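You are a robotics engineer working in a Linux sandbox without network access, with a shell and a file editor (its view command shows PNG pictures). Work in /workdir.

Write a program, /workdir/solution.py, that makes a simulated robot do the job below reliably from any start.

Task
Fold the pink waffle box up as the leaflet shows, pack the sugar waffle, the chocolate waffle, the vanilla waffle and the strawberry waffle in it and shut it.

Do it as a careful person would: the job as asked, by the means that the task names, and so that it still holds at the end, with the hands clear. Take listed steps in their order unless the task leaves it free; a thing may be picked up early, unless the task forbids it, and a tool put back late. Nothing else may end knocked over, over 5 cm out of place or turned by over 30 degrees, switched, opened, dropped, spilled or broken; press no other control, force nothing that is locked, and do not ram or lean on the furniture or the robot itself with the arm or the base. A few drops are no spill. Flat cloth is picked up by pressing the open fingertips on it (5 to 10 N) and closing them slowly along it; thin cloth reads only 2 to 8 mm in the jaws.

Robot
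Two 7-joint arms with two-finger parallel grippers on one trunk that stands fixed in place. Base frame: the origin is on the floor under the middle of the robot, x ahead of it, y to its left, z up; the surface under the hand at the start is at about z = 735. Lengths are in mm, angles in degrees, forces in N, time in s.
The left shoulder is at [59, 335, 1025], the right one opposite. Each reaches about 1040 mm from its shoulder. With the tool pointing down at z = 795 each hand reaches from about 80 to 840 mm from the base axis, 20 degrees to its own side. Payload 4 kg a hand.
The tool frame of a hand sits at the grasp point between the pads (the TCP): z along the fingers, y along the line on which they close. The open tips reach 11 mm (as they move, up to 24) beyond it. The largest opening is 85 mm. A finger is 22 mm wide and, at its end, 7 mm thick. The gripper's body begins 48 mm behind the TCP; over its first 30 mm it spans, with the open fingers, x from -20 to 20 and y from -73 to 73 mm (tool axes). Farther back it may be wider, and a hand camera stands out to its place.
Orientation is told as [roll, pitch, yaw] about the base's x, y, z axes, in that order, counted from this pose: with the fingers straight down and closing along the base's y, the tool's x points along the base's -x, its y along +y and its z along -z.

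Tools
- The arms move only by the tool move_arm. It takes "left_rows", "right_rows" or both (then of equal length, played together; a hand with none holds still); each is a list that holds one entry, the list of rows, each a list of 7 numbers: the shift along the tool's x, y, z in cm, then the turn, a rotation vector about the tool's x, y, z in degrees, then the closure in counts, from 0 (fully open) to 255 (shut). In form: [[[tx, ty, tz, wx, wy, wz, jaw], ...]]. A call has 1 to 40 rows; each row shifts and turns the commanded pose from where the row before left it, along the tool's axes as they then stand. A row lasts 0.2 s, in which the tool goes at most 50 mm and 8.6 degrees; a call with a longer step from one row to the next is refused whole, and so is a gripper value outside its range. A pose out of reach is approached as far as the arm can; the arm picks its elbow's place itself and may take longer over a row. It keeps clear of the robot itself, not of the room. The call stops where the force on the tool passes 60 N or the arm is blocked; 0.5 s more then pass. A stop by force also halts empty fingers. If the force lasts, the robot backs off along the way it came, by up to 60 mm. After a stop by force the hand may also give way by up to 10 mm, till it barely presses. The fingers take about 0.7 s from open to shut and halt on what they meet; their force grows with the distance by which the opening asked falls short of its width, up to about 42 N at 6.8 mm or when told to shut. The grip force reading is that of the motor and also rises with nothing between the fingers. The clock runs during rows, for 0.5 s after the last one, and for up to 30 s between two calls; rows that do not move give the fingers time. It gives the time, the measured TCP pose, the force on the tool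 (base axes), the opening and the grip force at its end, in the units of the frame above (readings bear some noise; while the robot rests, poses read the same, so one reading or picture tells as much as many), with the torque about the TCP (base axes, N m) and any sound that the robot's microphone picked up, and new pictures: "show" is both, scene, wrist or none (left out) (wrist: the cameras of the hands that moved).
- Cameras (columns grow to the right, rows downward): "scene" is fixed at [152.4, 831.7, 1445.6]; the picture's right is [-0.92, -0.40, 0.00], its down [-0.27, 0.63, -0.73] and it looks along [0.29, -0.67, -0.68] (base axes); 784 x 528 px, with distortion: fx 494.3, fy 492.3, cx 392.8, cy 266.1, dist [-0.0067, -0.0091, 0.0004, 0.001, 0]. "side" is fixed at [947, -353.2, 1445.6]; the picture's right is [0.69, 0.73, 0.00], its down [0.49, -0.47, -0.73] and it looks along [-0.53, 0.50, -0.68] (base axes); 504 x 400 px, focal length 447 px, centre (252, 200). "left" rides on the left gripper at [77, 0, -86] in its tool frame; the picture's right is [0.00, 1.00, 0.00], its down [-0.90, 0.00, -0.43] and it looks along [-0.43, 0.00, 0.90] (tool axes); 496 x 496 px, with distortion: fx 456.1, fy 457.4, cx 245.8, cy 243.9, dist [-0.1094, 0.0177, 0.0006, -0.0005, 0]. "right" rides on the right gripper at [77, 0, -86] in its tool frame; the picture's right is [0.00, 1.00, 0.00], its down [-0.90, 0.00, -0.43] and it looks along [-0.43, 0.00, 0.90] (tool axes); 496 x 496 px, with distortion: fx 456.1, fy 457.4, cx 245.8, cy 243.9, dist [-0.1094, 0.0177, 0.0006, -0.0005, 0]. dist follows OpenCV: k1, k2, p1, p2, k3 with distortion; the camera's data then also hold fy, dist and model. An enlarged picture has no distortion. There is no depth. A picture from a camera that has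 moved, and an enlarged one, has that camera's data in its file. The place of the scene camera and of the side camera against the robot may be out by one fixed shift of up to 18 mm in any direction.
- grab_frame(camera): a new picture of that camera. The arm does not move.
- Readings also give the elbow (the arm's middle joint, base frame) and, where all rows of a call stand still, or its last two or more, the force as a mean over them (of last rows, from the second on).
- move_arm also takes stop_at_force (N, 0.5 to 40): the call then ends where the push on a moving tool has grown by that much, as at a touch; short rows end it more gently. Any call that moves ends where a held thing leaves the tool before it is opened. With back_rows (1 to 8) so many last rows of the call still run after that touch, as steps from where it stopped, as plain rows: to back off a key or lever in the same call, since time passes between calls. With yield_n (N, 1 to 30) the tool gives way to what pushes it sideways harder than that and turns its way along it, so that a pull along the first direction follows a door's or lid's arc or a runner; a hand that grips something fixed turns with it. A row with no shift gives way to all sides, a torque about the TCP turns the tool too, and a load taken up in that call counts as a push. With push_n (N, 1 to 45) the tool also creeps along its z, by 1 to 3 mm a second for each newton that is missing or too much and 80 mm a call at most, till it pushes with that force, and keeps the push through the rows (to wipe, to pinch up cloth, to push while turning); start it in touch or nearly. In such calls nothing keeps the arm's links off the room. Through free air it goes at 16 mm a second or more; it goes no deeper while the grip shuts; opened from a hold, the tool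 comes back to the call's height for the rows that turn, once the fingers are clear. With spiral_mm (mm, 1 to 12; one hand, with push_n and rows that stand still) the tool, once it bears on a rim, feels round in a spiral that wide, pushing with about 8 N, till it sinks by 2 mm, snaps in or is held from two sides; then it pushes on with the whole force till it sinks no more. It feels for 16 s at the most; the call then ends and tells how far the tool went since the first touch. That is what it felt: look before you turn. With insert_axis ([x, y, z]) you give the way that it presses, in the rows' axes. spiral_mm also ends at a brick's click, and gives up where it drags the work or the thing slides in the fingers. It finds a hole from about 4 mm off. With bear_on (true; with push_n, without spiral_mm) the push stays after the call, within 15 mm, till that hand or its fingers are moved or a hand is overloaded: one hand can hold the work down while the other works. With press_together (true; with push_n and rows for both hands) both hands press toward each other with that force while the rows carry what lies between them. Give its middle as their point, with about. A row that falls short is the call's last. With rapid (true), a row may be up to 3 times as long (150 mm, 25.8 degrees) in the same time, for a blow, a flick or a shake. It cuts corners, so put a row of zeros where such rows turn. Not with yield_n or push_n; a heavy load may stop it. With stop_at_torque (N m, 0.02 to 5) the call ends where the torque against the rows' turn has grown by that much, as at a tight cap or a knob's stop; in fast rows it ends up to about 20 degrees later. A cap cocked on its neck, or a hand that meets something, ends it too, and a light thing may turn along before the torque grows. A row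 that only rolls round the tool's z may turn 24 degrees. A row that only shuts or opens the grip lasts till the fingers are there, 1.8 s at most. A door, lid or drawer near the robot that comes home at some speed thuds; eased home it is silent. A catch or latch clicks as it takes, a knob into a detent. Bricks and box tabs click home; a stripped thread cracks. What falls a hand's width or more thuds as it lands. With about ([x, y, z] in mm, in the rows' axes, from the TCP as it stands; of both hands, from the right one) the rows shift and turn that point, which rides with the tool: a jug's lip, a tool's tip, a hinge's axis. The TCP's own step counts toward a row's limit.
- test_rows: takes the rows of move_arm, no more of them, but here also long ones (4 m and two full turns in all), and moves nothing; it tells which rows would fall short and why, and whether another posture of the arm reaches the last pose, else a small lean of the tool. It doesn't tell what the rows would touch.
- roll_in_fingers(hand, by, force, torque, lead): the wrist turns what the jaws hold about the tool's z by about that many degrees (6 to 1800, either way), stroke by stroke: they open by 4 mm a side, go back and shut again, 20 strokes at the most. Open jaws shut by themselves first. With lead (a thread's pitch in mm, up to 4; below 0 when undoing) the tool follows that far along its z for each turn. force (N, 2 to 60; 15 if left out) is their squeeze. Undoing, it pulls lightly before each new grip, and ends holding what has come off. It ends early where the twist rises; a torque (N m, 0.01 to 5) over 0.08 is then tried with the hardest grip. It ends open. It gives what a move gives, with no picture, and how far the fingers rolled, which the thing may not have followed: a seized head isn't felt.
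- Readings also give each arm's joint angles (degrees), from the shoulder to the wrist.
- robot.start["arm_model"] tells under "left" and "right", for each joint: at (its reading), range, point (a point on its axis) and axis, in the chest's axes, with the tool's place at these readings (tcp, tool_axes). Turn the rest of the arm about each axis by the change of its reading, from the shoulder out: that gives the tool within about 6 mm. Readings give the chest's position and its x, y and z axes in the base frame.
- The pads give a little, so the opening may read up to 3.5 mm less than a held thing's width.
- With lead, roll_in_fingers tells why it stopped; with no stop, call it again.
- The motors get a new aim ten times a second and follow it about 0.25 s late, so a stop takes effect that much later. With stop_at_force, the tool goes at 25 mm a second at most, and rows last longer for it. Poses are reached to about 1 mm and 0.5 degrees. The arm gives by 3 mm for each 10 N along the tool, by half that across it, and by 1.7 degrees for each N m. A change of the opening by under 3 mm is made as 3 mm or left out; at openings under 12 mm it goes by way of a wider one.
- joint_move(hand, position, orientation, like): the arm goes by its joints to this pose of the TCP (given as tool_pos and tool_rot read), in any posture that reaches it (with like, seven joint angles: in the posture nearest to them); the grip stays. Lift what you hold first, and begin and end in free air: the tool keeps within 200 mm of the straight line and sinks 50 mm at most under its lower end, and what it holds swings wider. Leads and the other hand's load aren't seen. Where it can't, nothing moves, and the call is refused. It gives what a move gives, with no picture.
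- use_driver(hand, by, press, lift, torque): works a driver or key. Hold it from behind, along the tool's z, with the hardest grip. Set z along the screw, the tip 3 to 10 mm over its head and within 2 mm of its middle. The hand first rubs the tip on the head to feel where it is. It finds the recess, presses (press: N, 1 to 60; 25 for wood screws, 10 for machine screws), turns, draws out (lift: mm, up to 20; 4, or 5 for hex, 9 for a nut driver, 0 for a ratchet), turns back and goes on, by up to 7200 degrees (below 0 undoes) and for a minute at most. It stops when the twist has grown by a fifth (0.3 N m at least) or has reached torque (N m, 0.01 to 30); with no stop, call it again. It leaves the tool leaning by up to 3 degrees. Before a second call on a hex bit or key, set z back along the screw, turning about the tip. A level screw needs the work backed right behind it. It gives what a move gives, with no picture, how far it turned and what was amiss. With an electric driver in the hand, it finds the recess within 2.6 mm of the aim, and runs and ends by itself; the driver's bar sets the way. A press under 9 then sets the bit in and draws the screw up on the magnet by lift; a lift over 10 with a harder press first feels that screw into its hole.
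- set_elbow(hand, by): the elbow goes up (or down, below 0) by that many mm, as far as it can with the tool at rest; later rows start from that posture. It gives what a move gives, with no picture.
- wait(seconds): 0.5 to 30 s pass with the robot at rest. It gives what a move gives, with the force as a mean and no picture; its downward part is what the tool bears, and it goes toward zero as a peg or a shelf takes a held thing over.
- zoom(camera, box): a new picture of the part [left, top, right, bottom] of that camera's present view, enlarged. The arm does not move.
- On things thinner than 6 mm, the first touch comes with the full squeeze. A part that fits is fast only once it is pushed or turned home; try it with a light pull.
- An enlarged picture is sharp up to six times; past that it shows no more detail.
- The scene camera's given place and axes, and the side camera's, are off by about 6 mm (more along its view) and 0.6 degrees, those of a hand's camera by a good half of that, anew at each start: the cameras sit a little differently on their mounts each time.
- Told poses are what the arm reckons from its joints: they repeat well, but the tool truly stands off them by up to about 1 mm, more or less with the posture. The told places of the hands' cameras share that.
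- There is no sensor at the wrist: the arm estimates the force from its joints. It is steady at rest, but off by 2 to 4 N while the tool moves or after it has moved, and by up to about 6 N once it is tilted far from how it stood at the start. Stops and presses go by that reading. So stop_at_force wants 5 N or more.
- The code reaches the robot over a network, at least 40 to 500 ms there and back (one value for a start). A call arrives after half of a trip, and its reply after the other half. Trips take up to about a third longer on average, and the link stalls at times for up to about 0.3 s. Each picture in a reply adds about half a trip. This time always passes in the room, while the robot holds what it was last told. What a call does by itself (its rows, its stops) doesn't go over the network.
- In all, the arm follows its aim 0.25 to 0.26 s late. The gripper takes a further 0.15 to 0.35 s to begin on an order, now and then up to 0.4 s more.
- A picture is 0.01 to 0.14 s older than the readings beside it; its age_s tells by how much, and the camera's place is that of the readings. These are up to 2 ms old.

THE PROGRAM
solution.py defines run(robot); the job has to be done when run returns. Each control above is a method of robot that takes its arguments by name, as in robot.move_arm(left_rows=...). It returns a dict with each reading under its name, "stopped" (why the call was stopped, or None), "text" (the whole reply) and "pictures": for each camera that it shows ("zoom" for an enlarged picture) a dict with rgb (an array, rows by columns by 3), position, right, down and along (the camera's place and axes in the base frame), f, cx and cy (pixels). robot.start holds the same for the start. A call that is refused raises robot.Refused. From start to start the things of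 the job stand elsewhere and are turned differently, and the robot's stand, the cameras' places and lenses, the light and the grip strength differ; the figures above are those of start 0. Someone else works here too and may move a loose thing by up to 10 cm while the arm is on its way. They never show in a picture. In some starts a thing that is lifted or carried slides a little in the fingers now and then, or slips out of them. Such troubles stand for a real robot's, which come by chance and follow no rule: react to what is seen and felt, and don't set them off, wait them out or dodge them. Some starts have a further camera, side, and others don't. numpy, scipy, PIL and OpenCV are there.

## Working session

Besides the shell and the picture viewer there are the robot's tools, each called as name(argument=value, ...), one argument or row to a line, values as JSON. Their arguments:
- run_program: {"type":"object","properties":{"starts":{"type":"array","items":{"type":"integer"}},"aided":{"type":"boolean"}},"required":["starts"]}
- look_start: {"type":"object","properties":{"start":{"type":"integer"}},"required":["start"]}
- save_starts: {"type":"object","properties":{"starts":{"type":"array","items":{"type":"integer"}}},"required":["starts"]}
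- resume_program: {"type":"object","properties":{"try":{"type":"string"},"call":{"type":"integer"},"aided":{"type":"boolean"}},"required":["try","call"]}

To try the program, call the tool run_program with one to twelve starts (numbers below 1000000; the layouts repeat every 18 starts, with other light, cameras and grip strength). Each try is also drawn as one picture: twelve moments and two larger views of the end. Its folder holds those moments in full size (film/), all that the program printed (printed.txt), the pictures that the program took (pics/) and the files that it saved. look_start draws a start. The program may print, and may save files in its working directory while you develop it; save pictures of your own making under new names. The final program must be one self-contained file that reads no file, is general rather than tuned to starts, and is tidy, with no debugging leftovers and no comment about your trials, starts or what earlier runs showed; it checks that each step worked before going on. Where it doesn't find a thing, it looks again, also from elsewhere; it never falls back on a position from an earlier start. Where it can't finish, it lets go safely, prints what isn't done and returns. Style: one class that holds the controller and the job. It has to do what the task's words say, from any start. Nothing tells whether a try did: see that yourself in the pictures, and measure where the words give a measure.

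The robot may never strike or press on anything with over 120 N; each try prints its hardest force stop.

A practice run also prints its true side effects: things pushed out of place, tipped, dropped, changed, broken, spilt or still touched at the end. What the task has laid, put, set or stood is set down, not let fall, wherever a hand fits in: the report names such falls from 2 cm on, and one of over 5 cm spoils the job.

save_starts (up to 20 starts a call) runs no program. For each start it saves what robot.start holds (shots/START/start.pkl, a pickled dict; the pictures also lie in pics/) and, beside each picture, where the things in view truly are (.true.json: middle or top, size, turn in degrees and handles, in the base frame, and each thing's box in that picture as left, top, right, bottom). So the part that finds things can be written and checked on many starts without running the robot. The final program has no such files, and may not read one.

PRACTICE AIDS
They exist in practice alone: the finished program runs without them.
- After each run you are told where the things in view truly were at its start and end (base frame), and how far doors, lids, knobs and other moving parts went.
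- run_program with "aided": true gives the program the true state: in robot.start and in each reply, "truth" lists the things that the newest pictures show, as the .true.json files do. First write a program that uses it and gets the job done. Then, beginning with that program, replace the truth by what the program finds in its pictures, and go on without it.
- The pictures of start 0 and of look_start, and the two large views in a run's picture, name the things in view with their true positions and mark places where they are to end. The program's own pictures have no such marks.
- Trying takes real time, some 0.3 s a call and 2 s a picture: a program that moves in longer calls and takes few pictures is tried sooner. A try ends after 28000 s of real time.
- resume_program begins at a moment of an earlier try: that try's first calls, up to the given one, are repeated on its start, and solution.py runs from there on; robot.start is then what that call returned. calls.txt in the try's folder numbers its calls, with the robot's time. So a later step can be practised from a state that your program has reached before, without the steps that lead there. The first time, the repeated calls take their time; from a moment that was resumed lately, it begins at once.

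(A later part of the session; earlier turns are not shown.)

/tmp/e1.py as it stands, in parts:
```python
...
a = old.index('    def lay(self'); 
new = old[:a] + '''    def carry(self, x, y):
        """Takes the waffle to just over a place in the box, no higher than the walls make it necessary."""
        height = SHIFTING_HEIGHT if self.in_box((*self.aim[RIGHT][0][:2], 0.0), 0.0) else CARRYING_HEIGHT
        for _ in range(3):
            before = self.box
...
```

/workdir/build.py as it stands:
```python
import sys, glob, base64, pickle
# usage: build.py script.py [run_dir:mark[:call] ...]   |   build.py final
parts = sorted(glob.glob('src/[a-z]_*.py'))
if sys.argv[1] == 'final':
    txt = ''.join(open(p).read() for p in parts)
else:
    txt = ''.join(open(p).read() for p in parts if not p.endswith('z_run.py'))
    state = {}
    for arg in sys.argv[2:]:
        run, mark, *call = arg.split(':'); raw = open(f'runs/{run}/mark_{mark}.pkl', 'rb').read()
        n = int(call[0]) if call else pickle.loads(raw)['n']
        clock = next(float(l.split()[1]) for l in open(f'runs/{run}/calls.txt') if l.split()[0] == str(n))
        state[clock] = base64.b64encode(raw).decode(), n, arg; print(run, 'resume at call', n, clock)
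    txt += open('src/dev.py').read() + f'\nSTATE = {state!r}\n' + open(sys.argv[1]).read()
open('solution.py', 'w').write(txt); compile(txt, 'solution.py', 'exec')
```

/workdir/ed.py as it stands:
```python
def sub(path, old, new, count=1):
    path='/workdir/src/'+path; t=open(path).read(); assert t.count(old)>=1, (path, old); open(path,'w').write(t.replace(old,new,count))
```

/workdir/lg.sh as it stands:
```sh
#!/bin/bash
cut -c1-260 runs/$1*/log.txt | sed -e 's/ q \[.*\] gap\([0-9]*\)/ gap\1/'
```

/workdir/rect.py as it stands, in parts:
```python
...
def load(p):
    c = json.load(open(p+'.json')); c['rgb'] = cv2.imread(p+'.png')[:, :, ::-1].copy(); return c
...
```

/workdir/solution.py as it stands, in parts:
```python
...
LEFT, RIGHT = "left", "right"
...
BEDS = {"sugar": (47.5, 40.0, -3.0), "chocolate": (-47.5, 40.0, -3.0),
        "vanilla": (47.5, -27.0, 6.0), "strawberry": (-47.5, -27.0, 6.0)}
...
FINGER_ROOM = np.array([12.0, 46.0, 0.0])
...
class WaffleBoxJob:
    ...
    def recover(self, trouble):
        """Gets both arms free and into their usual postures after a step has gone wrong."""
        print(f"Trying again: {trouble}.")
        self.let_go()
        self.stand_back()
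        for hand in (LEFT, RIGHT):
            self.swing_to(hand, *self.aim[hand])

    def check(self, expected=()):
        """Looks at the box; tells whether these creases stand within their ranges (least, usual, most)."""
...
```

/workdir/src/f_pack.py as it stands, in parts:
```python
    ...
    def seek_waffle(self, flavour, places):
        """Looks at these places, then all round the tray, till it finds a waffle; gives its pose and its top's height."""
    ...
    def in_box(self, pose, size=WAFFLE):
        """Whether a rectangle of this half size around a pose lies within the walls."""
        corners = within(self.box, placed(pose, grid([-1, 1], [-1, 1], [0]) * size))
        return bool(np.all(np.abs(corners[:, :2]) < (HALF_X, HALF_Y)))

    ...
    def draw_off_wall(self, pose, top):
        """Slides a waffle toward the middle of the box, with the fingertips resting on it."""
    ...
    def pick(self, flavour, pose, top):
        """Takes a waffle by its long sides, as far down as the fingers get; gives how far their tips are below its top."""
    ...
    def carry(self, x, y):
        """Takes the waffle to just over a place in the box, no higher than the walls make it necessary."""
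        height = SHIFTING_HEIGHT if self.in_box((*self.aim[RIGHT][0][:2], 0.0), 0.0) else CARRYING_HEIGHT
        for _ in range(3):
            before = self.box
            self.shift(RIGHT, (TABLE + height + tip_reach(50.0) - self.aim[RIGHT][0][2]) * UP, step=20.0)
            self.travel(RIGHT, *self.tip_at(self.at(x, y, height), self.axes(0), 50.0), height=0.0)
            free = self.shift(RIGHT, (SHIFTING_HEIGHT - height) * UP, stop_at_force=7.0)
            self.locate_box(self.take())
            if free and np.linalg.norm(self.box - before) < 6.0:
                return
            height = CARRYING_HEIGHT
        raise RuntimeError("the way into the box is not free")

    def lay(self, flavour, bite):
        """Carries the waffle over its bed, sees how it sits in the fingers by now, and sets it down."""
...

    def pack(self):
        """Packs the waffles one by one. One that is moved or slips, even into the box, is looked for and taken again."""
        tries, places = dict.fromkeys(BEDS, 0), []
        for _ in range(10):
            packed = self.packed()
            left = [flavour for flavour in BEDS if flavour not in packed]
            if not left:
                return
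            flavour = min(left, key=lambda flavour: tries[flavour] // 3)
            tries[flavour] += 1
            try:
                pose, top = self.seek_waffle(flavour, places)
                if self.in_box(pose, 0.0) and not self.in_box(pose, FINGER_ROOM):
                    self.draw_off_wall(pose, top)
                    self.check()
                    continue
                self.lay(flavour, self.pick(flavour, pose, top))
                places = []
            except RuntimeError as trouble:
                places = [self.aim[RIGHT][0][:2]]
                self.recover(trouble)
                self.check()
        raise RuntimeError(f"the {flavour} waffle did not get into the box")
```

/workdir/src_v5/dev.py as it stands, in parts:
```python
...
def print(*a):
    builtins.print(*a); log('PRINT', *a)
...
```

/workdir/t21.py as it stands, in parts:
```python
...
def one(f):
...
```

```bash
cd /workdir; ./lg.sh 067_start2026 | grep -v " l tip" | awk '/DROP vanilla/{p=1} p' | grep -E "waffles|DROP|PRINT|look" | cut -c1-250 | head -16; python3 - <<'EOF'
import pickle,glob,cv2,numpy as np
fs=sorted(glob.glob('runs/067_start2026/shot_*.pkl'))
ims=[]
for f in fs:
    d=pickle.load(open(f,'rb'))
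    if d['n']>440 and len(d['views'])==1: ims.append((d['n'],cv2.imdecode(d['views'][0]['png'],1)[...,::-1]))
print([n for n,_ in ims])
sel=[ims[0],ims[4],ims[5]]
cv2.imwrite('/tmp/a.png',np.hstack([i for _,i in sel]))
EOF
```

```text
DROP vanilla
PRINT Trying again: a waffle has slipped out of the fingers.
   waffles vani [509.7 120.6   2. ] top 22 err [ 0.7 -1.4 -1.   0. ] suga [505.  179.9 179.3] top 22 err [ 0.  -1.1  0.3  0. ] choc [408.3 179.8 179.6] top 22 err [-0.7 -0.2  0.6  0. ]
   waffles vani [509.1 120.6   2.3] top 24 err [ 0.1 -1.4 -0.7  2. ] suga [504.5 179.6 179. ] top 24 err [-0.5 -1.4  0.   2. ] choc [408.2 179.6 179.3] top 24 err [-0.8 -0.4  0.3  2. ]
   waffles stra [ 442.4 -187.6  106.9] top 24 err [-0.6 -1.6 -0.1  0. ]
   waffles stra [ 443.4 -187.6  106.4] top 24 err [ 0.4 -1.6 -0.6  0. ]
   waffles stra [ 443.7 -187.6  106.7] top 24 err [ 0.7 -1.6 -0.3  0. ]
DROP strawberry
PRINT Trying again: a waffle has slipped out of the fingers.
   waffles vani [510.9 120.9   2.3] top 22 err [ 0.9 -1.1 -0.7  0. ] suga [505.2 179.9 179. ] top 22 err [ 1.2 -1.1  0.   0. ] choc [408.2 179.5 179. ] top 22 err [-0.8 -0.5  0.   0. ]
   waffles suga [504.6 179.7 179.6] top 24 err [ 0.6 -1.3  0.6  2. ] vani [509.9 121.3   2.7] top 24 err [-0.1 -0.7 -0.3  2. ] choc [408.2 179.6 179.3] top 24 err [-0.8 -0.4  0.3  2. ]
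   waffles
   waffles suga [504.7 180.  179.3] top 24 err [ 0.7 -1.   0.3  2. ] vani [510.3 121.3   2.6] top 24 err [ 0.3 -0.7 -0.4  2. ] choc [408.4 180.    0.1] top 24 err [-0.6  0.   1.1  2. ]
   waffles
   waffles
   waffles
[447, 449, 451, 453, 455, 479, 481, 483, 485, 487, 489, 491, 493, 509, 511, 513, 515, 517, 519, 521, 523, 539, 541, 543, 545, 547, 549, 551, 553, 569, 571, 573, 575, 577, 579, 581, 583]
```

View /tmp/a.png

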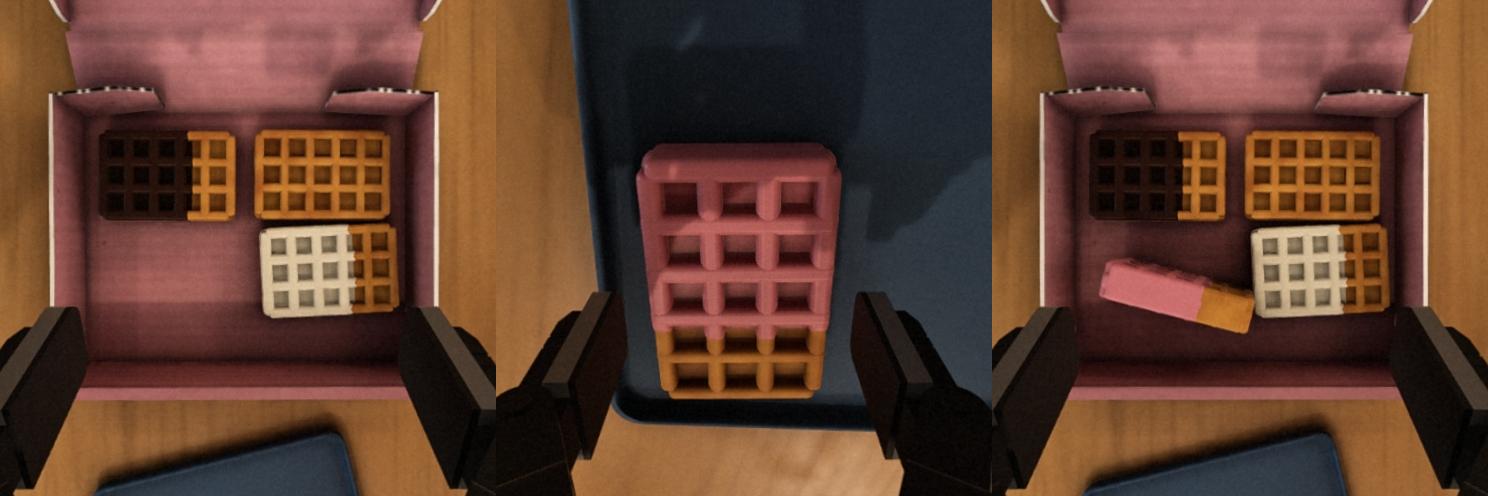

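```bash
cd /workdir; cat > /tmp/e2.py <<'EOF'
import sys; sys.path.insert(0,'/workdir')
from ed import sub
sub('f_pack.py', 'in the box, no higher than the walls make it necessary."""', 'in the box, keeping it as low as the walls allow."""')
old = open('/workdir/src/f_pack.py').read()
a = old.index('    def pack(self')
new = old[:a] + '''    def pack(self):
        """Packs the waffles one by one. One that is moved or slips, even into the box, is looked for and taken again."""
        tries, places = dict.fromkeys(BEDS, 0), []
        while True:
            packed = self.packed()
            left = [flavour for flavour in BEDS if flavour not in packed]
            if not left:
                return
            flavour = min(left, key=lambda flavour: tries[flavour] // 3)
            tries[flavour] += 1
            if tries[flavour] > 3:
                raise RuntimeError(f"the {flavour} waffle did not get into the box")
            try:
                pose, top = self.seek_waffle(flavour, places)
                if self.in_box(pose, 0.0) and not self.in_box(pose, FINGER_ROOM):
                    self.draw_off_wall(pose, top)
                    self.check()
                else:
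                    self.lay(flavour, self.pick(flavour, pose, top))
                    places = []
            except RuntimeError as trouble:
                places = [self.aim[RIGHT][0][:2]]
                self.recover(trouble)
                self.check()
'''
open('/workdir/src/f_pack.py','w').write(new)
EOF
python3 /tmp/e2.py; python3 build.py final; python3 -m pyflakes solution.py 2>&1 | head; wc solution.py; awk 'length>135' solution.py | wc -l; grep -n -i -E "truth|pickle|open\(|log\(|laid" solution.py; cp solution.py solution_v6.py; rm -rf src_v6; cp -r src src_v6
```

```text
python3.13: No module named pyflakes
 1287  8792 71525 solution.py
3
220:    redness, yellowness = np.log(red / green), np.log(green / blue)
656:        light = np.log(red + 8.0)
```

run_program(
  starts=[3006,3007,3008,3009,3010,3011,3012,3013,3014],
)

```text
start 3006: the program ran to its end; ended at 716 s after 446 calls; force stops 0; side effects: none; picture: runs/068_start3006/film.png
truly, at the start (base frame, mm): pink waffle box middle [414.0, 246.0, 736.0], turned -14.0 degrees; sugar waffle middle [491.0, -229.0, 749.0], turned -38.0 degrees; pink waffle box inside top [414.0, 248.0, 737.0], turned -14.0 degrees; chocolate waffle middle [540.0, -171.0, 749.0], turned -43.0 degrees; vanilla waffle middle [404.0, -156.0, 749.0], turned -41.0 degrees; strawberry waffle middle [452.0, -98.0, 749.0], turned -37.0 degrees; pink waffle box right back ear middle [567.0, 320.0, 736.0], turned to 0.0 degrees (shut 90.0, open 0.0); pink waffle box right side middle [541.0, 214.0, 736.0], turned to 0.0 degrees (shut 90.0, open 0.0); pink waffle box back wall middle [441.0, 353.0, 736.0], turned to -0.0 degrees (shut 90.0, open 0.0); pink waffle box right lid wing middle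 [585.0, 429.0, 736.0], turned to 0.0 degrees (shut 90.0, open 0.0); pink waffle box right front ear middle [513.0, 106.0, 736.0], turned to -0.0 degrees (shut 90.0, open 0.0); pink waffle box lid middle [467.0, 455.0, 736.0], turned to 0.0 degrees (shut 90.0, open 0.0); waffle box leaflet middle [789.0, 128.0, 868.0], turned -86.0 degrees; waffle tray middle [472.0, -164.0, 741.0], turned -130.0 degrees; pink waffle box front wall middle [387.0, 140.0, 736.0], turned to -0.0 degrees (shut 90.0, open 0.0); pink waffle box wall top middle [380.0, 113.0, 736.0], turned to -0.0 degrees (shut 90.0, open 0.0)
truly, at the end (base frame, mm): pink waffle box inside top [487.0, 112.0, 737.0], turned -1.0 degrees; pink waffle box wall top middle [486.0, 28.0, 785.0], turned to 83.5 degrees (shut 90.0, open 0.0); pink waffle box front wall middle [486.0, 25.0, 761.0], turned to 89.4 degrees (shut 90.0, open 0.0); pink waffle box inner wall middle [486.0, 31.0, 762.0], turned to 95.6 degrees (shut 90.0, open 0.0); pink waffle box lid flap middle [486.0, 35.0, 758.0], turned to 85.1 degrees (shut 90.0, open 0.0); pink waffle box lid middle [487.0, 117.0, 782.0], turned to 94.7 degrees (shut 90.0, open 0.0); pink waffle box left lid wing middle [386.0, 116.0, 762.0], turned to 91.3 degrees (shut 90.0, open 0.0); pink waffle box right lid wing middle [590.0, 113.0, 762.0], turned to 89.4 degrees (shut 90.0, open 0.0); pink waffle box back wall middle [488.0, 198.0, 761.0], turned to 87.6 degrees (shut 90.0, open 0.0); pink waffle box left side middle [381.0, 112.0, 761.0], turned to 89.6 degrees (shut 90.0, open 0.0); pink waffle box right side middle [594.0, 110.0, 761.0], turned to 90.0 degrees (shut 90.0, open 0.0); waffle tray middle [472.0, -164.0, 741.0], turned -130.0 degrees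; waffle box leaflet middle [789.0, 128.0, 868.0], turned -86.0 degrees
truly, parts that move: pink waffle box right back ear turns from 90 (shut) to 0 (open) degrees: 0 at the start, -7 to 148 on the way, 89.4 at the end; pink waffle box right side turns from 90 (shut) to 0 (open) degrees: 0 at the start, 0 to 139.2 on the way, 90 at the end; pink waffle box back wall turns from 90 (shut) to 0 (open) degrees: -0 at the start, -0.1 to 91 on the way, 87.6 at the end; pink waffle box right lid wing turns from 90 (shut) to 0 (open) degrees: 0 at the start, 0 to 152.2 on the way, 89.4 at the end; pink waffle box right front ear turns from 90 (shut) to 0 (open) degrees: -0 at the start, -7 to 145.5 on the way, 89.6 at the end; pink waffle box lid turns from 90 (shut) to 0 (open) degrees: 0 at the start, -0.8 to 94.7 on the way, 94.7 at the end; pink waffle box front wall turns from 90 (shut) to 0 (open) degrees: -0 at the start, -0 to 90.2 on the way, 89.4 at the end; pink waffle box wall top turns from 90 (shut) to 0 (open) degrees: -0 at the start, -0 to 98.3 on the way, 83.5 at the end
The box is folded, packed and shut.

start 3007: the program ran to its end; ended at 875 s after 447 calls; force stops 0; side effects: none; picture: runs/068_start3007/film.png
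truly, at the start (base frame, mm): pink waffle box middle [380.0, 149.0, 736.0], turned -6.0 degrees; sugar waffle middle [392.0, -152.0, 749.0], turned 135.0 degrees; pink waffle box inside top [380.0, 150.0, 737.0], turned -6.0 degrees; chocolate waffle middle [336.0, -204.0, 749.0], turned 130.0 degrees; vanilla waffle middle [470.0, -235.0, 749.0], turned 132.0 degrees; strawberry waffle middle [415.0, -287.0, 749.0], turned 136.0 degrees; pink waffle box right side middle [510.0, 136.0, 736.0], turned to 0.0 degrees (shut 90.0, open 0.0); pink waffle box right front ear middle [498.0, 24.0, 736.0], turned to -0.0 degrees (shut 90.0, open 0.0); pink waffle box front wall middle [368.0, 39.0, 736.0], turned to -0.0 degrees (shut 90.0, open 0.0); pink waffle box wall top middle [366.0, 13.0, 736.0], turned to -0.0 degrees (shut 90.0, open 0.0); pink waffle box inner wall middle [363.0, -14.0, 736.0], turned to -0.0 degrees (shut 90.0, open 0.0); pink waffle box right back ear middle [521.0, 244.0, 736.0], turned to 0.0 degrees (shut 90.0, open 0.0); waffle tray middle [403.0, -219.0, 741.0], turned 43.0 degrees; pink waffle box back wall middle [391.0, 258.0, 736.0], turned to -0.0 degrees (shut 90.0, open 0.0); waffle box leaflet middle [738.0, 118.0, 868.0], turned -92.0 degrees; pink waffle box left side middle [250.0, 162.0, 736.0], turned to 0.0 degrees (shut 90.0, open 0.0)
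truly, at the end (base frame, mm): pink waffle box inside top [490.0, 52.0, 737.0], turned 0.0 degrees; pink waffle box wall top middle [491.0, -33.0, 785.0], turned to 84.1 degrees (shut 90.0, open 0.0); pink waffle box front wall middle [491.0, -36.0, 761.0], turned to 89.4 degrees (shut 90.0, open 0.0); pink waffle box inner wall middle [491.0, -29.0, 762.0], turned to 95.0 degrees (shut 90.0, open 0.0); pink waffle box lid flap middle [491.0, -25.0, 758.0], turned to 85.1 degrees (shut 90.0, open 0.0); pink waffle box lid middle [490.0, 57.0, 782.0], turned to 94.7 degrees (shut 90.0, open 0.0); pink waffle box left lid wing middle [388.0, 53.0, 762.0], turned to 90.3 degrees (shut 90.0, open 0.0); pink waffle box right lid wing middle [593.0, 54.0, 762.0], turned to 89.4 degrees (shut 90.0, open 0.0); pink waffle box back wall middle [490.0, 137.0, 761.0], turned to 87.6 degrees (shut 90.0, open 0.0); pink waffle box left side middle [384.0, 50.0, 761.0], turned to 89.6 degrees (shut 90.0, open 0.0); pink waffle box right side middle [596.0, 51.0, 761.0], turned to 90.0 degrees (shut 90.0, open 0.0); waffle tray middle [403.0, -219.0, 741.0], turned 43.0 degrees; waffle box leaflet middle [738.0, 118.0, 868.0], turned -92.0 degrees
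truly, parts that move: pink waffle box right side turns from 90 (shut) to 0 (open) degrees: 0 at the start, 0 to 139.6 on the way, 90 at the end; pink waffle box right front ear turns from 90 (shut) to 0 (open) degrees: -0 at the start, -7.9 to 146.3 on the way, 89.6 at the end; pink waffle box front wall turns from 90 (shut) to 0 (open) degrees: -0 at the start, -0 to 90.5 on the way, 89.4 at the end; pink waffle box wall top turns from 90 (shut) to 0 (open) degrees: -0 at the start, -0 to 99.7 on the way, 84.1 at the end; pink waffle box inner wall turns from 90 (shut) to 0 (open) degrees: -0 at the start, -0 to 108.1 on the way, 95 at the end; pink waffle box right back ear turns from 90 (shut) to 0 (open) degrees: 0 at the start, -7.9 to 146.7 on the way, 89.4 at the end; pink waffle box back wall turns from 90 (shut) to 0 (open) degrees: -0 at the start, -0 to 91.1 on the way, 87.6 at the end; pink waffle box left side turns from 90 (shut) to 0 (open) degrees: 0 at the start, 0 to 139.9 on the way, 89.6 at the end
The box is folded, packed and shut.

start 3008: the program ran to its end; ended at 751 s after 448 calls; force stops 0; side effects: none; picture: runs/068_start3008/film.png
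truly, at the start (base frame, mm): pink waffle box middle [400.0, 254.0, 736.0], turned 9.0 degrees; sugar waffle middle [447.0, -116.0, 749.0], turned 158.0 degrees; pink waffle box inside top [400.0, 255.0, 737.0], turned 9.0 degrees; chocolate waffle middle [416.0, -185.0, 749.0], turned 153.0 degrees; vanilla waffle middle [551.0, -162.0, 749.0], turned 155.0 degrees; strawberry waffle middle [520.0, -232.0, 749.0], turned 159.0 degrees; waffle tray middle [483.0, -174.0, 741.0], turned 66.0 degrees; pink waffle box right side middle [529.0, 274.0, 736.0], turned to 0.0 degrees (shut 90.0, open 0.0); pink waffle box right front ear middle [546.0, 164.0, 736.0], turned to -0.0 degrees (shut 90.0, open 0.0); pink waffle box front wall middle [417.0, 145.0, 736.0], turned to -0.0 degrees (shut 90.0, open 0.0); pink waffle box right back ear middle [511.0, 382.0, 736.0], turned to 0.0 degrees (shut 90.0, open 0.0); pink waffle box back wall middle [383.0, 362.0, 736.0], turned to -0.0 degrees (shut 90.0, open 0.0); pink waffle box wall top middle [422.0, 118.0, 736.0], turned to -0.0 degrees (shut 90.0, open 0.0); pink waffle box inner wall middle [426.0, 92.0, 736.0], turned to -0.0 degrees (shut 90.0, open 0.0); pink waffle box left side middle [271.0, 233.0, 736.0], turned to 0.0 degrees (shut 90.0, open 0.0); waffle box leaflet middle [783.0, 182.0, 868.0], turned -90.0 degrees
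truly, at the end (base frame, mm): pink waffle box inside top [489.0, 73.0, 737.0], turned 1.0 degrees; pink waffle box wall top middle [490.0, -11.0, 785.0], turned to 83.0 degrees (shut 90.0, open 0.0); pink waffle box front wall middle [490.0, -14.0, 761.0], turned to 89.5 degrees (shut 90.0, open 0.0); pink waffle box inner wall middle [490.0, -8.0, 762.0], turned to 96.1 degrees (shut 90.0, open 0.0); pink waffle box lid flap middle [490.0, -4.0, 758.0], turned to 85.1 degrees (shut 90.0, open 0.0); pink waffle box lid middle [489.0, 78.0, 782.0], turned to 94.7 degrees (shut 90.0, open 0.0); pink waffle box left lid wing middle [387.0, 74.0, 762.0], turned to 90.2 degrees (shut 90.0, open 0.0); pink waffle box right lid wing middle [592.0, 77.0, 762.0], turned to 89.2 degrees (shut 90.0, open 0.0); waffle tray middle [483.0, -174.0, 741.0], turned 66.0 degrees; pink waffle box right side middle [596.0, 73.0, 761.0], turned to 90.0 degrees (shut 90.0, open 0.0); pink waffle box left side middle [383.0, 71.0, 761.0], turned to 89.6 degrees (shut 90.0, open 0.0); pink waffle box back wall middle [488.0, 158.0, 761.0], turned to 87.6 degrees (shut 90.0, open 0.0); waffle box leaflet middle [783.0, 182.0, 868.0], turned -90.0 degrees
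truly, parts that move: pink waffle box right side turns from 90 (shut) to 0 (open) degrees: 0 at the start, 0 to 139.2 on the way, 90 at the end; pink waffle box right front ear turns from 90 (shut) to 0 (open) degrees: -0 at the start, -7 to 146.7 on the way, 89.6 at the end; pink waffle box front wall turns from 90 (shut) to 0 (open) degrees: -0 at the start, -0 to 90 on the way, 89.5 at the end; pink waffle box right back ear turns from 90 (shut) to 0 (open) degrees: 0 at the start, -7 to 147.4 on the way, 89.4 at the end; pink waffle box back wall turns from 90 (shut) to 0 (open) degrees: -0 at the start, -0 to 90.9 on the way, 87.6 at the end; pink waffle box wall top turns from 90 (shut) to 0 (open) degrees: -0 at the start, -0 to 98.1 on the way, 83 at the end; pink waffle box inner wall turns from 90 (shut) to 0 (open) degrees: -0 at the start, -0 to 108.1 on the way, 96.1 at the end; pink waffle box left side turns from 90 (shut) to 0 (open) degrees: 0 at the start, 0 to 139 on the way, 89.6 at the end
The box is folded, packed and shut.

start 3009: the program ran to its end; ended at 800 s after 495 calls; force stops 0; side effects: none; picture: runs/068_start3009/film.png
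truly, at the start (base frame, mm): pink waffle box middle [447.0, 351.0, 736.0], turned 9.0 degrees; sugar waffle middle [344.0, -9.0, 749.0], turned 174.0 degrees; pink waffle box inside top [447.0, 352.0, 737.0], turned 9.0 degrees; chocolate waffle middle [333.0, -84.0, 749.0], turned 169.0 degrees; vanilla waffle middle [457.0, -24.0, 749.0], turned 171.0 degrees; strawberry waffle middle [446.0, -100.0, 749.0], turned 175.0 degrees; waffle tray middle [395.0, -54.0, 741.0], turned 82.0 degrees; pink waffle box back wall middle [430.0, 460.0, 736.0], turned to -0.0 degrees (shut 90.0, open 0.0); pink waffle box right side middle [576.0, 371.0, 736.0], turned to 0.0 degrees (shut 90.0, open 0.0); pink waffle box right back ear middle [559.0, 479.0, 736.0], turned to 0.0 degrees (shut 90.0, open 0.0); pink waffle box front wall middle [464.0, 242.0, 736.0], turned to -0.0 degrees (shut 90.0, open 0.0); pink waffle box left side middle [318.0, 331.0, 736.0], turned to 0.0 degrees (shut 90.0, open 0.0); pink waffle box wall top middle [468.0, 215.0, 736.0], turned to -0.0 degrees (shut 90.0, open 0.0); pink waffle box left back ear middle [301.0, 439.0, 736.0], turned to 0.0 degrees (shut 90.0, open 0.0); pink waffle box right front ear middle [593.0, 260.0, 736.0], turned to -0.0 degrees (shut 90.0, open 0.0); pink waffle box lid middle [414.0, 564.0, 736.0], turned to 0.0 degrees (shut 90.0, open 0.0)
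truly, at the end (base frame, mm): pink waffle box middle [442.0, 153.0, 736.0], turned 0.0 degrees; pink waffle box inside top [442.0, 154.0, 737.0], turned 0.0 degrees; pink waffle box wall top middle [442.0, 70.0, 785.0], turned to 83.2 degrees (shut 90.0, open 0.0); pink waffle box front wall middle [442.0, 67.0, 761.0], turned to 89.5 degrees (shut 90.0, open 0.0); pink waffle box inner wall middle [442.0, 73.0, 762.0], turned to 95.9 degrees (shut 90.0, open 0.0); pink waffle box lid flap middle [442.0, 77.0, 758.0], turned to 85.1 degrees (shut 90.0, open 0.0); pink waffle box lid middle [442.0, 159.0, 782.0], turned to 94.7 degrees (shut 90.0, open 0.0); waffle tray middle [395.0, -54.0, 741.0], turned 82.0 degrees; pink waffle box left lid wing middle [340.0, 157.0, 762.0], turned to 90.2 degrees (shut 90.0, open 0.0); pink waffle box right lid wing middle [545.0, 156.0, 762.0], turned to 89.3 degrees (shut 90.0, open 0.0); pink waffle box left side middle [336.0, 153.0, 761.0], turned to 89.6 degrees (shut 90.0, open 0.0); pink waffle box right side middle [548.0, 152.0, 761.0], turned to 90.4 degrees (shut 90.0, open 0.0); pink waffle box back wall middle [443.0, 240.0, 761.0], turned to 87.6 degrees (shut 90.0, open 0.0); waffle box leaflet middle [792.0, 296.0, 868.0], turned -91.0 degrees
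truly, parts that move: pink waffle box back wall turns from 90 (shut) to 0 (open) degrees: -0 at the start, -0.3 to 90.8 on the way, 87.6 at the end; pink waffle box right side turns from 90 (shut) to 0 (open) degrees: 0 at the start, 0 to 137.8 on the way, 90.4 at the end; pink waffle box right back ear turns from 90 (shut) to 0 (open) degrees: 0 at the start, -4.2 to 145.5 on the way, 89.5 at the end; pink waffle box front wall turns from 90 (shut) to 0 (open) degrees: -0 at the start, -0 to 90.6 on the way, 89.5 at the end; pink waffle box left side turns from 90 (shut) to 0 (open) degrees: 0 at the start, 0 to 139.8 on the way, 89.6 at the end; pink waffle box wall top turns from 90 (shut) to 0 (open) degrees: -0 at the start, -0 to 100.1 on the way, 83.2 at the end; pink waffle box left back ear turns from 90 (shut) to 0 (open) degrees: 0 at the start, -8.3 to 146 on the way, 89.5 at the end; pink waffle box right front ear turns from 90 (shut) to 0 (open) degrees: -0 at the start, -4.3 to 148.7 on the way, 89.6 at the end
The box is folded, packed and shut.

start 3010: the program ran to its end; ended at 743 s after 453 calls; force stops 0; side effects: none; picture: runs/068_start3010/film.png
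truly, at the start (base frame, mm): pink waffle box middle [415.0, 73.0, 736.0], turned -7.0 degrees; sugar waffle middle [476.0, -308.0, 749.0], turned 18.0 degrees; pink waffle box inside top [416.0, 74.0, 737.0], turned -7.0 degrees; chocolate waffle middle [455.0, -235.0, 749.0], turned 13.0 degrees; vanilla waffle middle [367.0, -339.0, 749.0], turned 15.0 degrees; strawberry waffle middle [346.0, -266.0, 749.0], turned 19.0 degrees; pink waffle box front wall middle [402.0, -36.0, 736.0], turned to -0.0 degrees (shut 90.0, open 0.0); pink waffle box wall top middle [399.0, -63.0, 736.0], turned to -0.0 degrees (shut 90.0, open 0.0); pink waffle box inner wall middle [395.0, -90.0, 736.0], turned to -0.0 degrees (shut 90.0, open 0.0); pink waffle box left front ear middle [272.0, -22.0, 736.0], turned to -0.0 degrees (shut 90.0, open 0.0); pink waffle box left side middle [286.0, 89.0, 736.0], turned to 0.0 degrees (shut 90.0, open 0.0); pink waffle box right front ear middle [531.0, -54.0, 736.0], turned to -0.0 degrees (shut 90.0, open 0.0); pink waffle box right side middle [545.0, 57.0, 736.0], turned to 0.0 degrees (shut 90.0, open 0.0); pink waffle box back wall middle [429.0, 182.0, 736.0], turned to -0.0 degrees (shut 90.0, open 0.0); waffle tray middle [411.0, -287.0, 741.0], turned -74.0 degrees; pink waffle box left back ear middle [299.0, 197.0, 736.0], turned to 0.0 degrees (shut 90.0, open 0.0)
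truly, at the end (base frame, mm): pink waffle box middle [445.0, -57.0, 736.0], turned 0.0 degrees; pink waffle box inside top [445.0, -55.0, 737.0], turned 0.0 degrees; pink waffle box wall top middle [445.0, -140.0, 785.0], turned to 82.7 degrees (shut 90.0, open 0.0); pink waffle box front wall middle [445.0, -143.0, 761.0], turned to 89.5 degrees (shut 90.0, open 0.0); pink waffle box inner wall middle [445.0, -137.0, 762.0], turned to 96.4 degrees (shut 90.0, open 0.0); pink waffle box lid flap middle [445.0, -132.0, 758.0], turned to 85.1 degrees (shut 90.0, open 0.0); pink waffle box lid middle [445.0, -50.0, 782.0], turned to 94.7 degrees (shut 90.0, open 0.0); waffle tray middle [411.0, -287.0, 741.0], turned -74.0 degrees; pink waffle box right lid wing middle [548.0, -53.0, 762.0], turned to 89.5 degrees (shut 90.0, open 0.0); pink waffle box left lid wing middle [343.0, -53.0, 762.0], turned to 90.5 degrees (shut 90.0, open 0.0); pink waffle box right side middle [551.0, -57.0, 761.0], turned to 90.6 degrees (shut 90.0, open 0.0); pink waffle box back wall middle [445.0, 30.0, 761.0], turned to 87.6 degrees (shut 90.0, open 0.0); pink waffle box left side middle [339.0, -57.0, 761.0], turned to 89.6 degrees (shut 90.0, open 0.0); waffle box leaflet middle [733.0, 135.0, 868.0], turned -93.0 degrees
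truly, parts that move: pink waffle box front wall turns from 90 (shut) to 0 (open) degrees: -0 at the start, -0 to 91 on the way, 89.5 at the end; pink waffle box wall top turns from 90 (shut) to 0 (open) degrees: -0 at the start, -0.1 to 99.9 on the way, 82.7 at the end; pink waffle box inner wall turns from 90 (shut) to 0 (open) degrees: -0 at the start, -0.1 to 108 on the way, 96.4 at the end; pink waffle box left front ear turns from 90 (shut) to 0 (open) degrees: -0 at the start, -3 to 148 on the way, 89.6 at the end; pink waffle box left side turns from 90 (shut) to 0 (open) degrees: 0 at the start, 0 to 137.2 on the way, 89.6 at the end; pink waffle box right front ear turns from 90 (shut) to 0 (open) degrees: -0 at the start, -6.1 to 146.9 on the way, 89.6 at the end; pink waffle box right side turns from 90 (shut) to 0 (open) degrees: 0 at the start, 0 to 138.8 on the way, 90.6 at the end; pink waffle box back wall turns from 90 (shut) to 0 (open) degrees: -0 at the start, -0 to 90.9 on the way, 87.6 at the end
The box is folded, packed and shut.

start 3011: the program ran to its end; ended at 736 s after 450 calls; force stops 0; side effects: none; picture: runs/068_start3011/film.png
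truly, at the start (base frame, mm): pink waffle box middle [349.0, 253.0, 736.0], turned -7.0 degrees; sugar waffle middle [437.0, -159.0, 749.0], turned 56.0 degrees; pink waffle box inside top [350.0, 255.0, 737.0], turned -7.0 degrees; chocolate waffle middle [376.0, -114.0, 749.0], turned 51.0 degrees; vanilla waffle middle [369.0, -251.0, 749.0], turned 53.0 degrees; strawberry waffle middle [308.0, -206.0, 749.0], turned 57.0 degrees; pink waffle box right side middle [479.0, 237.0, 736.0], turned to 0.0 degrees (shut 90.0, open 0.0); waffle tray middle [372.0, -182.0, 741.0], turned -36.0 degrees; pink waffle box right back ear middle [492.0, 345.0, 736.0], turned to 0.0 degrees (shut 90.0, open 0.0); pink waffle box right front ear middle [465.0, 126.0, 736.0], turned to -0.0 degrees (shut 90.0, open 0.0); waffle box leaflet middle [739.0, 102.0, 868.0], turned -87.0 degrees; pink waffle box back wall middle [363.0, 362.0, 736.0], turned to -0.0 degrees (shut 90.0, open 0.0); pink waffle box front wall middle [335.0, 144.0, 736.0], turned to -0.0 degrees (shut 90.0, open 0.0); pink waffle box wall top middle [332.0, 117.0, 736.0], turned to -0.0 degrees (shut 90.0, open 0.0); pink waffle box right lid wing middle [497.0, 455.0, 736.0], turned to 0.0 degrees (shut 90.0, open 0.0); pink waffle box inner wall middle [329.0, 91.0, 736.0], turned to -0.0 degrees (shut 90.0, open 0.0)
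truly, at the end (base frame, mm): pink waffle box inside top [496.0, 83.0, 737.0], turned 1.0 degrees; pink waffle box wall top middle [497.0, -1.0, 785.0], turned to 84.0 degrees (shut 90.0, open 0.0); pink waffle box front wall middle [497.0, -4.0, 761.0], turned to 89.4 degrees (shut 90.0, open 0.0); pink waffle box inner wall middle [497.0, 2.0, 762.0], turned to 95.1 degrees (shut 90.0, open 0.0); pink waffle box lid flap middle [497.0, 6.0, 758.0], turned to 85.1 degrees (shut 90.0, open 0.0); pink waffle box lid middle [496.0, 88.0, 782.0], turned to 94.7 degrees (shut 90.0, open 0.0); pink waffle box left lid wing middle [393.0, 84.0, 762.0], turned to 89.8 degrees (shut 90.0, open 0.0); pink waffle box right lid wing middle [598.0, 87.0, 762.0], turned to 88.2 degrees (shut 90.0, open 0.0); pink waffle box left side middle [389.0, 80.0, 761.0], turned to 89.6 degrees (shut 90.0, open 0.0); pink waffle box right side middle [602.0, 83.0, 761.0], turned to 90.3 degrees (shut 90.0, open 0.0); pink waffle box back wall middle [495.0, 168.0, 761.0], turned to 87.6 degrees (shut 90.0, open 0.0); waffle tray middle [373.0, -182.0, 741.0], turned -36.0 degrees; waffle box leaflet middle [739.0, 102.0, 868.0], turned -87.0 degrees
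truly, parts that move: pink waffle box right side turns from 90 (shut) to 0 (open) degrees: 0 at the start, 0 to 139 on the way, 90.3 at the end; pink waffle box right back ear turns from 90 (shut) to 0 (open) degrees: 0 at the start, -6.7 to 149.4 on the way, 89.5 at the end; pink waffle box right front ear turns from 90 (shut) to 0 (open) degrees: -0 at the start, -6.7 to 146.5 on the way, 89.6 at the end; pink waffle box back wall turns from 90 (shut) to 0 (open) degrees: -0 at the start, -0 to 91 on the way, 87.6 at the end; pink waffle box front wall turns from 90 (shut) to 0 (open) degrees: -0 at the start, -0 to 90.3 on the way, 89.4 at the end; pink waffle box wall top turns from 90 (shut) to 0 (open) degrees: -0 at the start, -0 to 100 on the way, 84 at the end; pink waffle box right lid wing turns from 90 (shut) to 0 (open) degrees: 0 at the start, 0 to 150 on the way, 88.2 at the end; pink waffle box inner wall turns from 90 (shut) to 0 (open) degrees: -0 at the start, -0 to 108.7 on the way, 95.1 at the end
The box is folded, packed and shut.

start 3012: the program ran to its end; ended at 830 s after 450 calls; force stops 0; side effects: none; picture: runs/068_start3012/film.png
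truly, at the start (base frame, mm): pink waffle box middle [450.0, 194.0, 736.0], turned -23.0 degrees; sugar waffle middle [549.0, -71.0, 749.0], turned 112.0 degrees; pink waffle box inside top [450.0, 195.0, 737.0], turned -23.0 degrees; chocolate waffle middle [478.0, -97.0, 749.0], turned 107.0 degrees; vanilla waffle middle [589.0, -178.0, 749.0], turned 109.0 degrees; strawberry waffle middle [518.0, -204.0, 749.0], turned 113.0 degrees; pink waffle box front wall middle [407.0, 92.0, 736.0], turned to -0.0 degrees (shut 90.0, open 0.0); waffle tray middle [533.0, -138.0, 741.0], turned 20.0 degrees; pink waffle box wall top middle [396.0, 67.0, 736.0], turned to -0.0 degrees (shut 90.0, open 0.0); pink waffle box left side middle [330.0, 245.0, 736.0], turned to 0.0 degrees (shut 90.0, open 0.0); pink waffle box back wall middle [493.0, 295.0, 736.0], turned to -0.0 degrees (shut 90.0, open 0.0); pink waffle box inner wall middle [386.0, 43.0, 736.0], turned to 0.0 degrees (shut 90.0, open 0.0); pink waffle box left front ear middle [286.0, 142.0, 736.0], turned to -0.0 degrees (shut 90.0, open 0.0); pink waffle box right side middle [570.0, 143.0, 736.0], turned to 0.0 degrees (shut 90.0, open 0.0); pink waffle box right front ear middle [526.0, 40.0, 736.0], turned to -0.0 degrees (shut 90.0, open 0.0); pink waffle box left back ear middle [373.0, 345.0, 736.0], turned to 0.0 degrees (shut 90.0, open 0.0)
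truly, at the end (base frame, mm): pink waffle box inside top [486.0, 124.0, 737.0], turned 0.0 degrees; pink waffle box wall top middle [486.0, 39.0, 785.0], turned to 83.7 degrees (shut 90.0, open 0.0); pink waffle box front wall middle [486.0, 37.0, 761.0], turned to 89.4 degrees (shut 90.0, open 0.0); pink waffle box inner wall middle [486.0, 43.0, 762.0], turned to 95.4 degrees (shut 90.0, open 0.0); pink waffle box lid flap middle [486.0, 47.0, 758.0], turned to 85.1 degrees (shut 90.0, open 0.0); pink waffle box lid middle [486.0, 129.0, 782.0], turned to 94.6 degrees (shut 90.0, open 0.0); pink waffle box left lid wing middle [384.0, 126.0, 762.0], turned to 92.1 degrees (shut 90.0, open 0.0); pink waffle box right lid wing middle [588.0, 126.0, 762.0], turned to 90.5 degrees (shut 90.0, open 0.0); pink waffle box left side middle [379.0, 122.0, 761.0], turned to 89.6 degrees (shut 90.0, open 0.0); pink waffle box right side middle [592.0, 123.0, 761.0], turned to 90.2 degrees (shut 90.0, open 0.0); pink waffle box back wall middle [485.0, 209.0, 761.0], turned to 87.6 degrees (shut 90.0, open 0.0); waffle tray middle [533.0, -138.0, 741.0], turned 20.0 degrees; waffle box leaflet middle [830.0, 238.0, 868.0], turned -94.0 degrees
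truly, parts that move: pink waffle box front wall turns from 90 (shut) to 0 (open) degrees: -0 at the start, -0 to 90.6 on the way, 89.4 at the end; pink waffle box wall top turns from 90 (shut) to 0 (open) degrees: -0 at the start, -0 to 100.1 on the way, 83.7 at the end; pink waffle box left side turns from 90 (shut) to 0 (open) degrees: 0 at the start, 0 to 141.3 on the way, 89.6 at the end; pink waffle box back wall turns from 90 (shut) to 0 (open) degrees: -0 at the start, -0 to 91.1 on the way, 87.6 at the end; pink waffle box inner wall turns from 90 (shut) to 0 (open) degrees: 0 at the start, 0 to 108.5 on the way, 95.4 at the end; pink waffle box left front ear turns from 90 (shut) to 0 (open) degrees: -0 at the start, -11.3 to 148 on the way, 89.6 at the end; pink waffle box right side turns from 90 (shut) to 0 (open) degrees: 0 at the start, 0 to 139.6 on the way, 90.2 at the end; pink waffle box right front ear turns from 90 (shut) to 0 (open) degrees: -0 at the start, -7.9 to 149.2 on the way, 89.6 at the end
The box is folded, packed and shut.

start 3013: the program ran to its end; ended at 774 s after 449 calls; force stops 0; side effects: none; picture: runs/068_start3013/film.png
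truly, at the start (base frame, mm): pink waffle box middle [417.0, 227.0, 736.0], turned 9.0 degrees; sugar waffle middle [411.0, -136.0, 749.0], turned 164.0 degrees; pink waffle box inside top [417.0, 229.0, 737.0], turned 9.0 degrees; chocolate waffle middle [388.0, -208.0, 749.0], turned 159.0 degrees; vanilla waffle middle [520.0, -170.0, 749.0], turned 161.0 degrees; strawberry waffle middle [497.0, -243.0, 749.0], turned 165.0 degrees; pink waffle box right side middle [546.0, 247.0, 736.0], turned to 0.0 degrees (shut 90.0, open 0.0); pink waffle box right front ear middle [563.0, 137.0, 736.0], turned to -0.0 degrees (shut 90.0, open 0.0); pink waffle box front wall middle [434.0, 119.0, 736.0], turned to -0.0 degrees (shut 90.0, open 0.0); pink waffle box right back ear middle [529.0, 355.0, 736.0], turned to 0.0 degrees (shut 90.0, open 0.0); pink waffle box wall top middle [438.0, 92.0, 736.0], turned to -0.0 degrees (shut 90.0, open 0.0); pink waffle box back wall middle [401.0, 336.0, 736.0], turned to -0.0 degrees (shut 90.0, open 0.0); waffle tray middle [454.0, -189.0, 741.0], turned 72.0 degrees; pink waffle box inner wall middle [442.0, 65.0, 736.0], turned to -0.0 degrees (shut 90.0, open 0.0); pink waffle box left side middle [288.0, 208.0, 736.0], turned to 0.0 degrees (shut 90.0, open 0.0); waffle box leaflet middle [795.0, 197.0, 868.0], turned -77.0 degrees
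truly, at the end (base frame, mm): pink waffle box middle [480.0, 41.0, 736.0], turned 0.0 degrees; pink waffle box inside top [480.0, 43.0, 737.0], turned 0.0 degrees; pink waffle box wall top middle [480.0, -42.0, 785.0], turned to 84.1 degrees (shut 90.0, open 0.0); pink waffle box front wall middle [480.0, -45.0, 761.0], turned to 89.4 degrees (shut 90.0, open 0.0); pink waffle box inner wall middle [480.0, -38.0, 762.0], turned to 95.1 degrees (shut 90.0, open 0.0); pink waffle box lid flap middle [480.0, -34.0, 758.0], turned to 85.1 degrees (shut 90.0, open 0.0); pink waffle box lid middle [480.0, 48.0, 782.0], turned to 94.7 degrees (shut 90.0, open 0.0); waffle tray middle [454.0, -189.0, 741.0], turned 72.0 degrees; pink waffle box right lid wing middle [583.0, 44.0, 762.0], turned to 89.5 degrees (shut 90.0, open 0.0); pink waffle box left lid wing middle [378.0, 46.0, 762.0], turned to 89.5 degrees (shut 90.0, open 0.0); pink waffle box right side middle [586.0, 41.0, 761.0], turned to 90.4 degrees (shut 90.0, open 0.0); pink waffle box left side middle [374.0, 42.0, 761.0], turned to 89.6 degrees (shut 90.0, open 0.0); pink waffle box back wall middle [481.0, 128.0, 761.0], turned to 87.6 degrees (shut 90.0, open 0.0); waffle box leaflet middle [795.0, 197.0, 868.0], turned -77.0 degrees
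truly, parts that move: pink waffle box right side turns from 90 (shut) to 0 (open) degrees: 0 at the start, 0 to 138.4 on the way, 90.4 at the end; pink waffle box right front ear turns from 90 (shut) to 0 (open) degrees: -0 at the start, -5.4 to 146.2 on the way, 89.6 at the end; pink waffle box front wall turns from 90 (shut) to 0 (open) degrees: -0 at the start, -0 to 90.6 on the way, 89.4 at the end; pink waffle box right back ear turns from 90 (shut) to 0 (open) degrees: 0 at the start, -5.4 to 147.6 on the way, 89.5 at the end; pink waffle box wall top turns from 90 (shut) to 0 (open) degrees: -0 at the start, -0 to 100.2 on the way, 84.1 at the end; pink waffle box back wall turns from 90 (shut) to 0 (open) degrees: -0 at the start, -0 to 90.9 on the way, 87.6 at the end; pink waffle box inner wall turns from 90 (shut) to 0 (open) degrees: -0 at the start, -0 to 108.3 on the way, 95.1 at the end; pink waffle box left side turns from 90 (shut) to 0 (open) degrees: 0 at the start, 0 to 137.9 on the way, 89.6 at the end
The box is folded, packed and shut.

start 3014: the program ran to its end; ended at 725 s after 449 calls; force stops 0; side effects: none; picture: runs/068_start3014/film.png
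truly, at the start (base frame, mm): pink waffle box middle [407.0, 234.0, 736.0], turned -18.0 degrees; sugar waffle middle [494.0, -220.0, 749.0], turned -43.0 degrees; pink waffle box inside top [408.0, 236.0, 737.0], turned -18.0 degrees; chocolate waffle middle [548.0, -166.0, 749.0], turned -48.0 degrees; vanilla waffle middle [413.0, -140.0, 749.0], turned -46.0 degrees; strawberry waffle middle [467.0, -85.0, 749.0], turned -42.0 degrees; pink waffle box right side middle [531.0, 193.0, 736.0], turned to 0.0 degrees (shut 90.0, open 0.0); pink waffle box right back ear middle [565.0, 297.0, 736.0], turned to 0.0 degrees (shut 90.0, open 0.0); pink waffle box back wall middle [442.0, 339.0, 736.0], turned to -0.0 degrees (shut 90.0, open 0.0); pink waffle box right front ear middle [496.0, 87.0, 736.0], turned to -0.0 degrees (shut 90.0, open 0.0); pink waffle box right lid wing middle [591.0, 404.0, 736.0], turned to 0.0 degrees (shut 90.0, open 0.0); pink waffle box front wall middle [373.0, 130.0, 736.0], turned to -0.0 degrees (shut 90.0, open 0.0); pink waffle box lid middle [475.0, 439.0, 736.0], turned to 0.0 degrees (shut 90.0, open 0.0); waffle tray middle [481.0, -153.0, 741.0], turned -135.0 degrees; pink waffle box wall top middle [364.0, 104.0, 736.0], turned to -0.0 degrees (shut 90.0, open 0.0); pink waffle box inner wall middle [356.0, 79.0, 736.0], turned to -0.0 degrees (shut 90.0, open 0.0)
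truly, at the end (base frame, mm): pink waffle box inside top [482.0, 107.0, 737.0], turned -3.0 degrees; pink waffle box wall top middle [477.0, 23.0, 785.0], turned to 84.1 degrees (shut 90.0, open 0.0); pink waffle box front wall middle [477.0, 20.0, 761.0], turned to 89.4 degrees (shut 90.0, open 0.0); pink waffle box inner wall middle [477.0, 26.0, 762.0], turned to 95.0 degrees (shut 90.0, open 0.0); pink waffle box lid flap middle [478.0, 30.0, 758.0], turned to 85.1 degrees (shut 90.0, open 0.0); pink waffle box lid middle [482.0, 112.0, 782.0], turned to 94.7 degrees (shut 90.0, open 0.0); pink waffle box left lid wing middle [380.0, 115.0, 762.0], turned to 90.7 degrees (shut 90.0, open 0.0); pink waffle box left side middle [376.0, 112.0, 761.0], turned to 89.6 degrees (shut 90.0, open 0.0); pink waffle box right lid wing middle [584.0, 104.0, 762.0], turned to 89.7 degrees (shut 90.0, open 0.0); pink waffle box back wall middle [487.0, 192.0, 761.0], turned to 87.6 degrees (shut 90.0, open 0.0); pink waffle box right side middle [588.0, 100.0, 761.0], turned to 90.6 degrees (shut 90.0, open 0.0); waffle tray middle [481.0, -153.0, 741.0], turned -135.0 degrees; waffle box leaflet middle [787.0, 79.0, 868.0], turned -96.0 degrees
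truly, parts that move: pink waffle box right side turns from 90 (shut) to 0 (open) degrees: 0 at the start, 0 to 139.4 on the way, 90.6 at the end; pink waffle box right back ear turns from 90 (shut) to 0 (open) degrees: 0 at the start, -7.4 to 149.2 on the way, 89.5 at the end; pink waffle box back wall turns from 90 (shut) to 0 (open) degrees: -0 at the start, -0.2 to 90.5 on the way, 87.6 at the end; pink waffle box right front ear turns from 90 (shut) to 0 (open) degrees: -0 at the start, -7.4 to 145.9 on the way, 89.6 at the end; pink waffle box right lid wing turns from 90 (shut) to 0 (open) degrees: 0 at the start, 0 to 152.6 on the way, 89.7 at the end; pink waffle box front wall turns from 90 (shut) to 0 (open) degrees: -0 at the start, -0 to 90.5 on the way, 89.4 at the end; pink waffle box lid turns from 90 (shut) to 0 (open) degrees: 0 at the start, -0.9 to 94.7 on the way, 94.7 at the end; pink waffle box wall top turns from 90 (shut) to 0 (open) degrees: -0 at the start, -0 to 99.7 on the way, 84.1 at the end
The box is folded, packed and shut.
```

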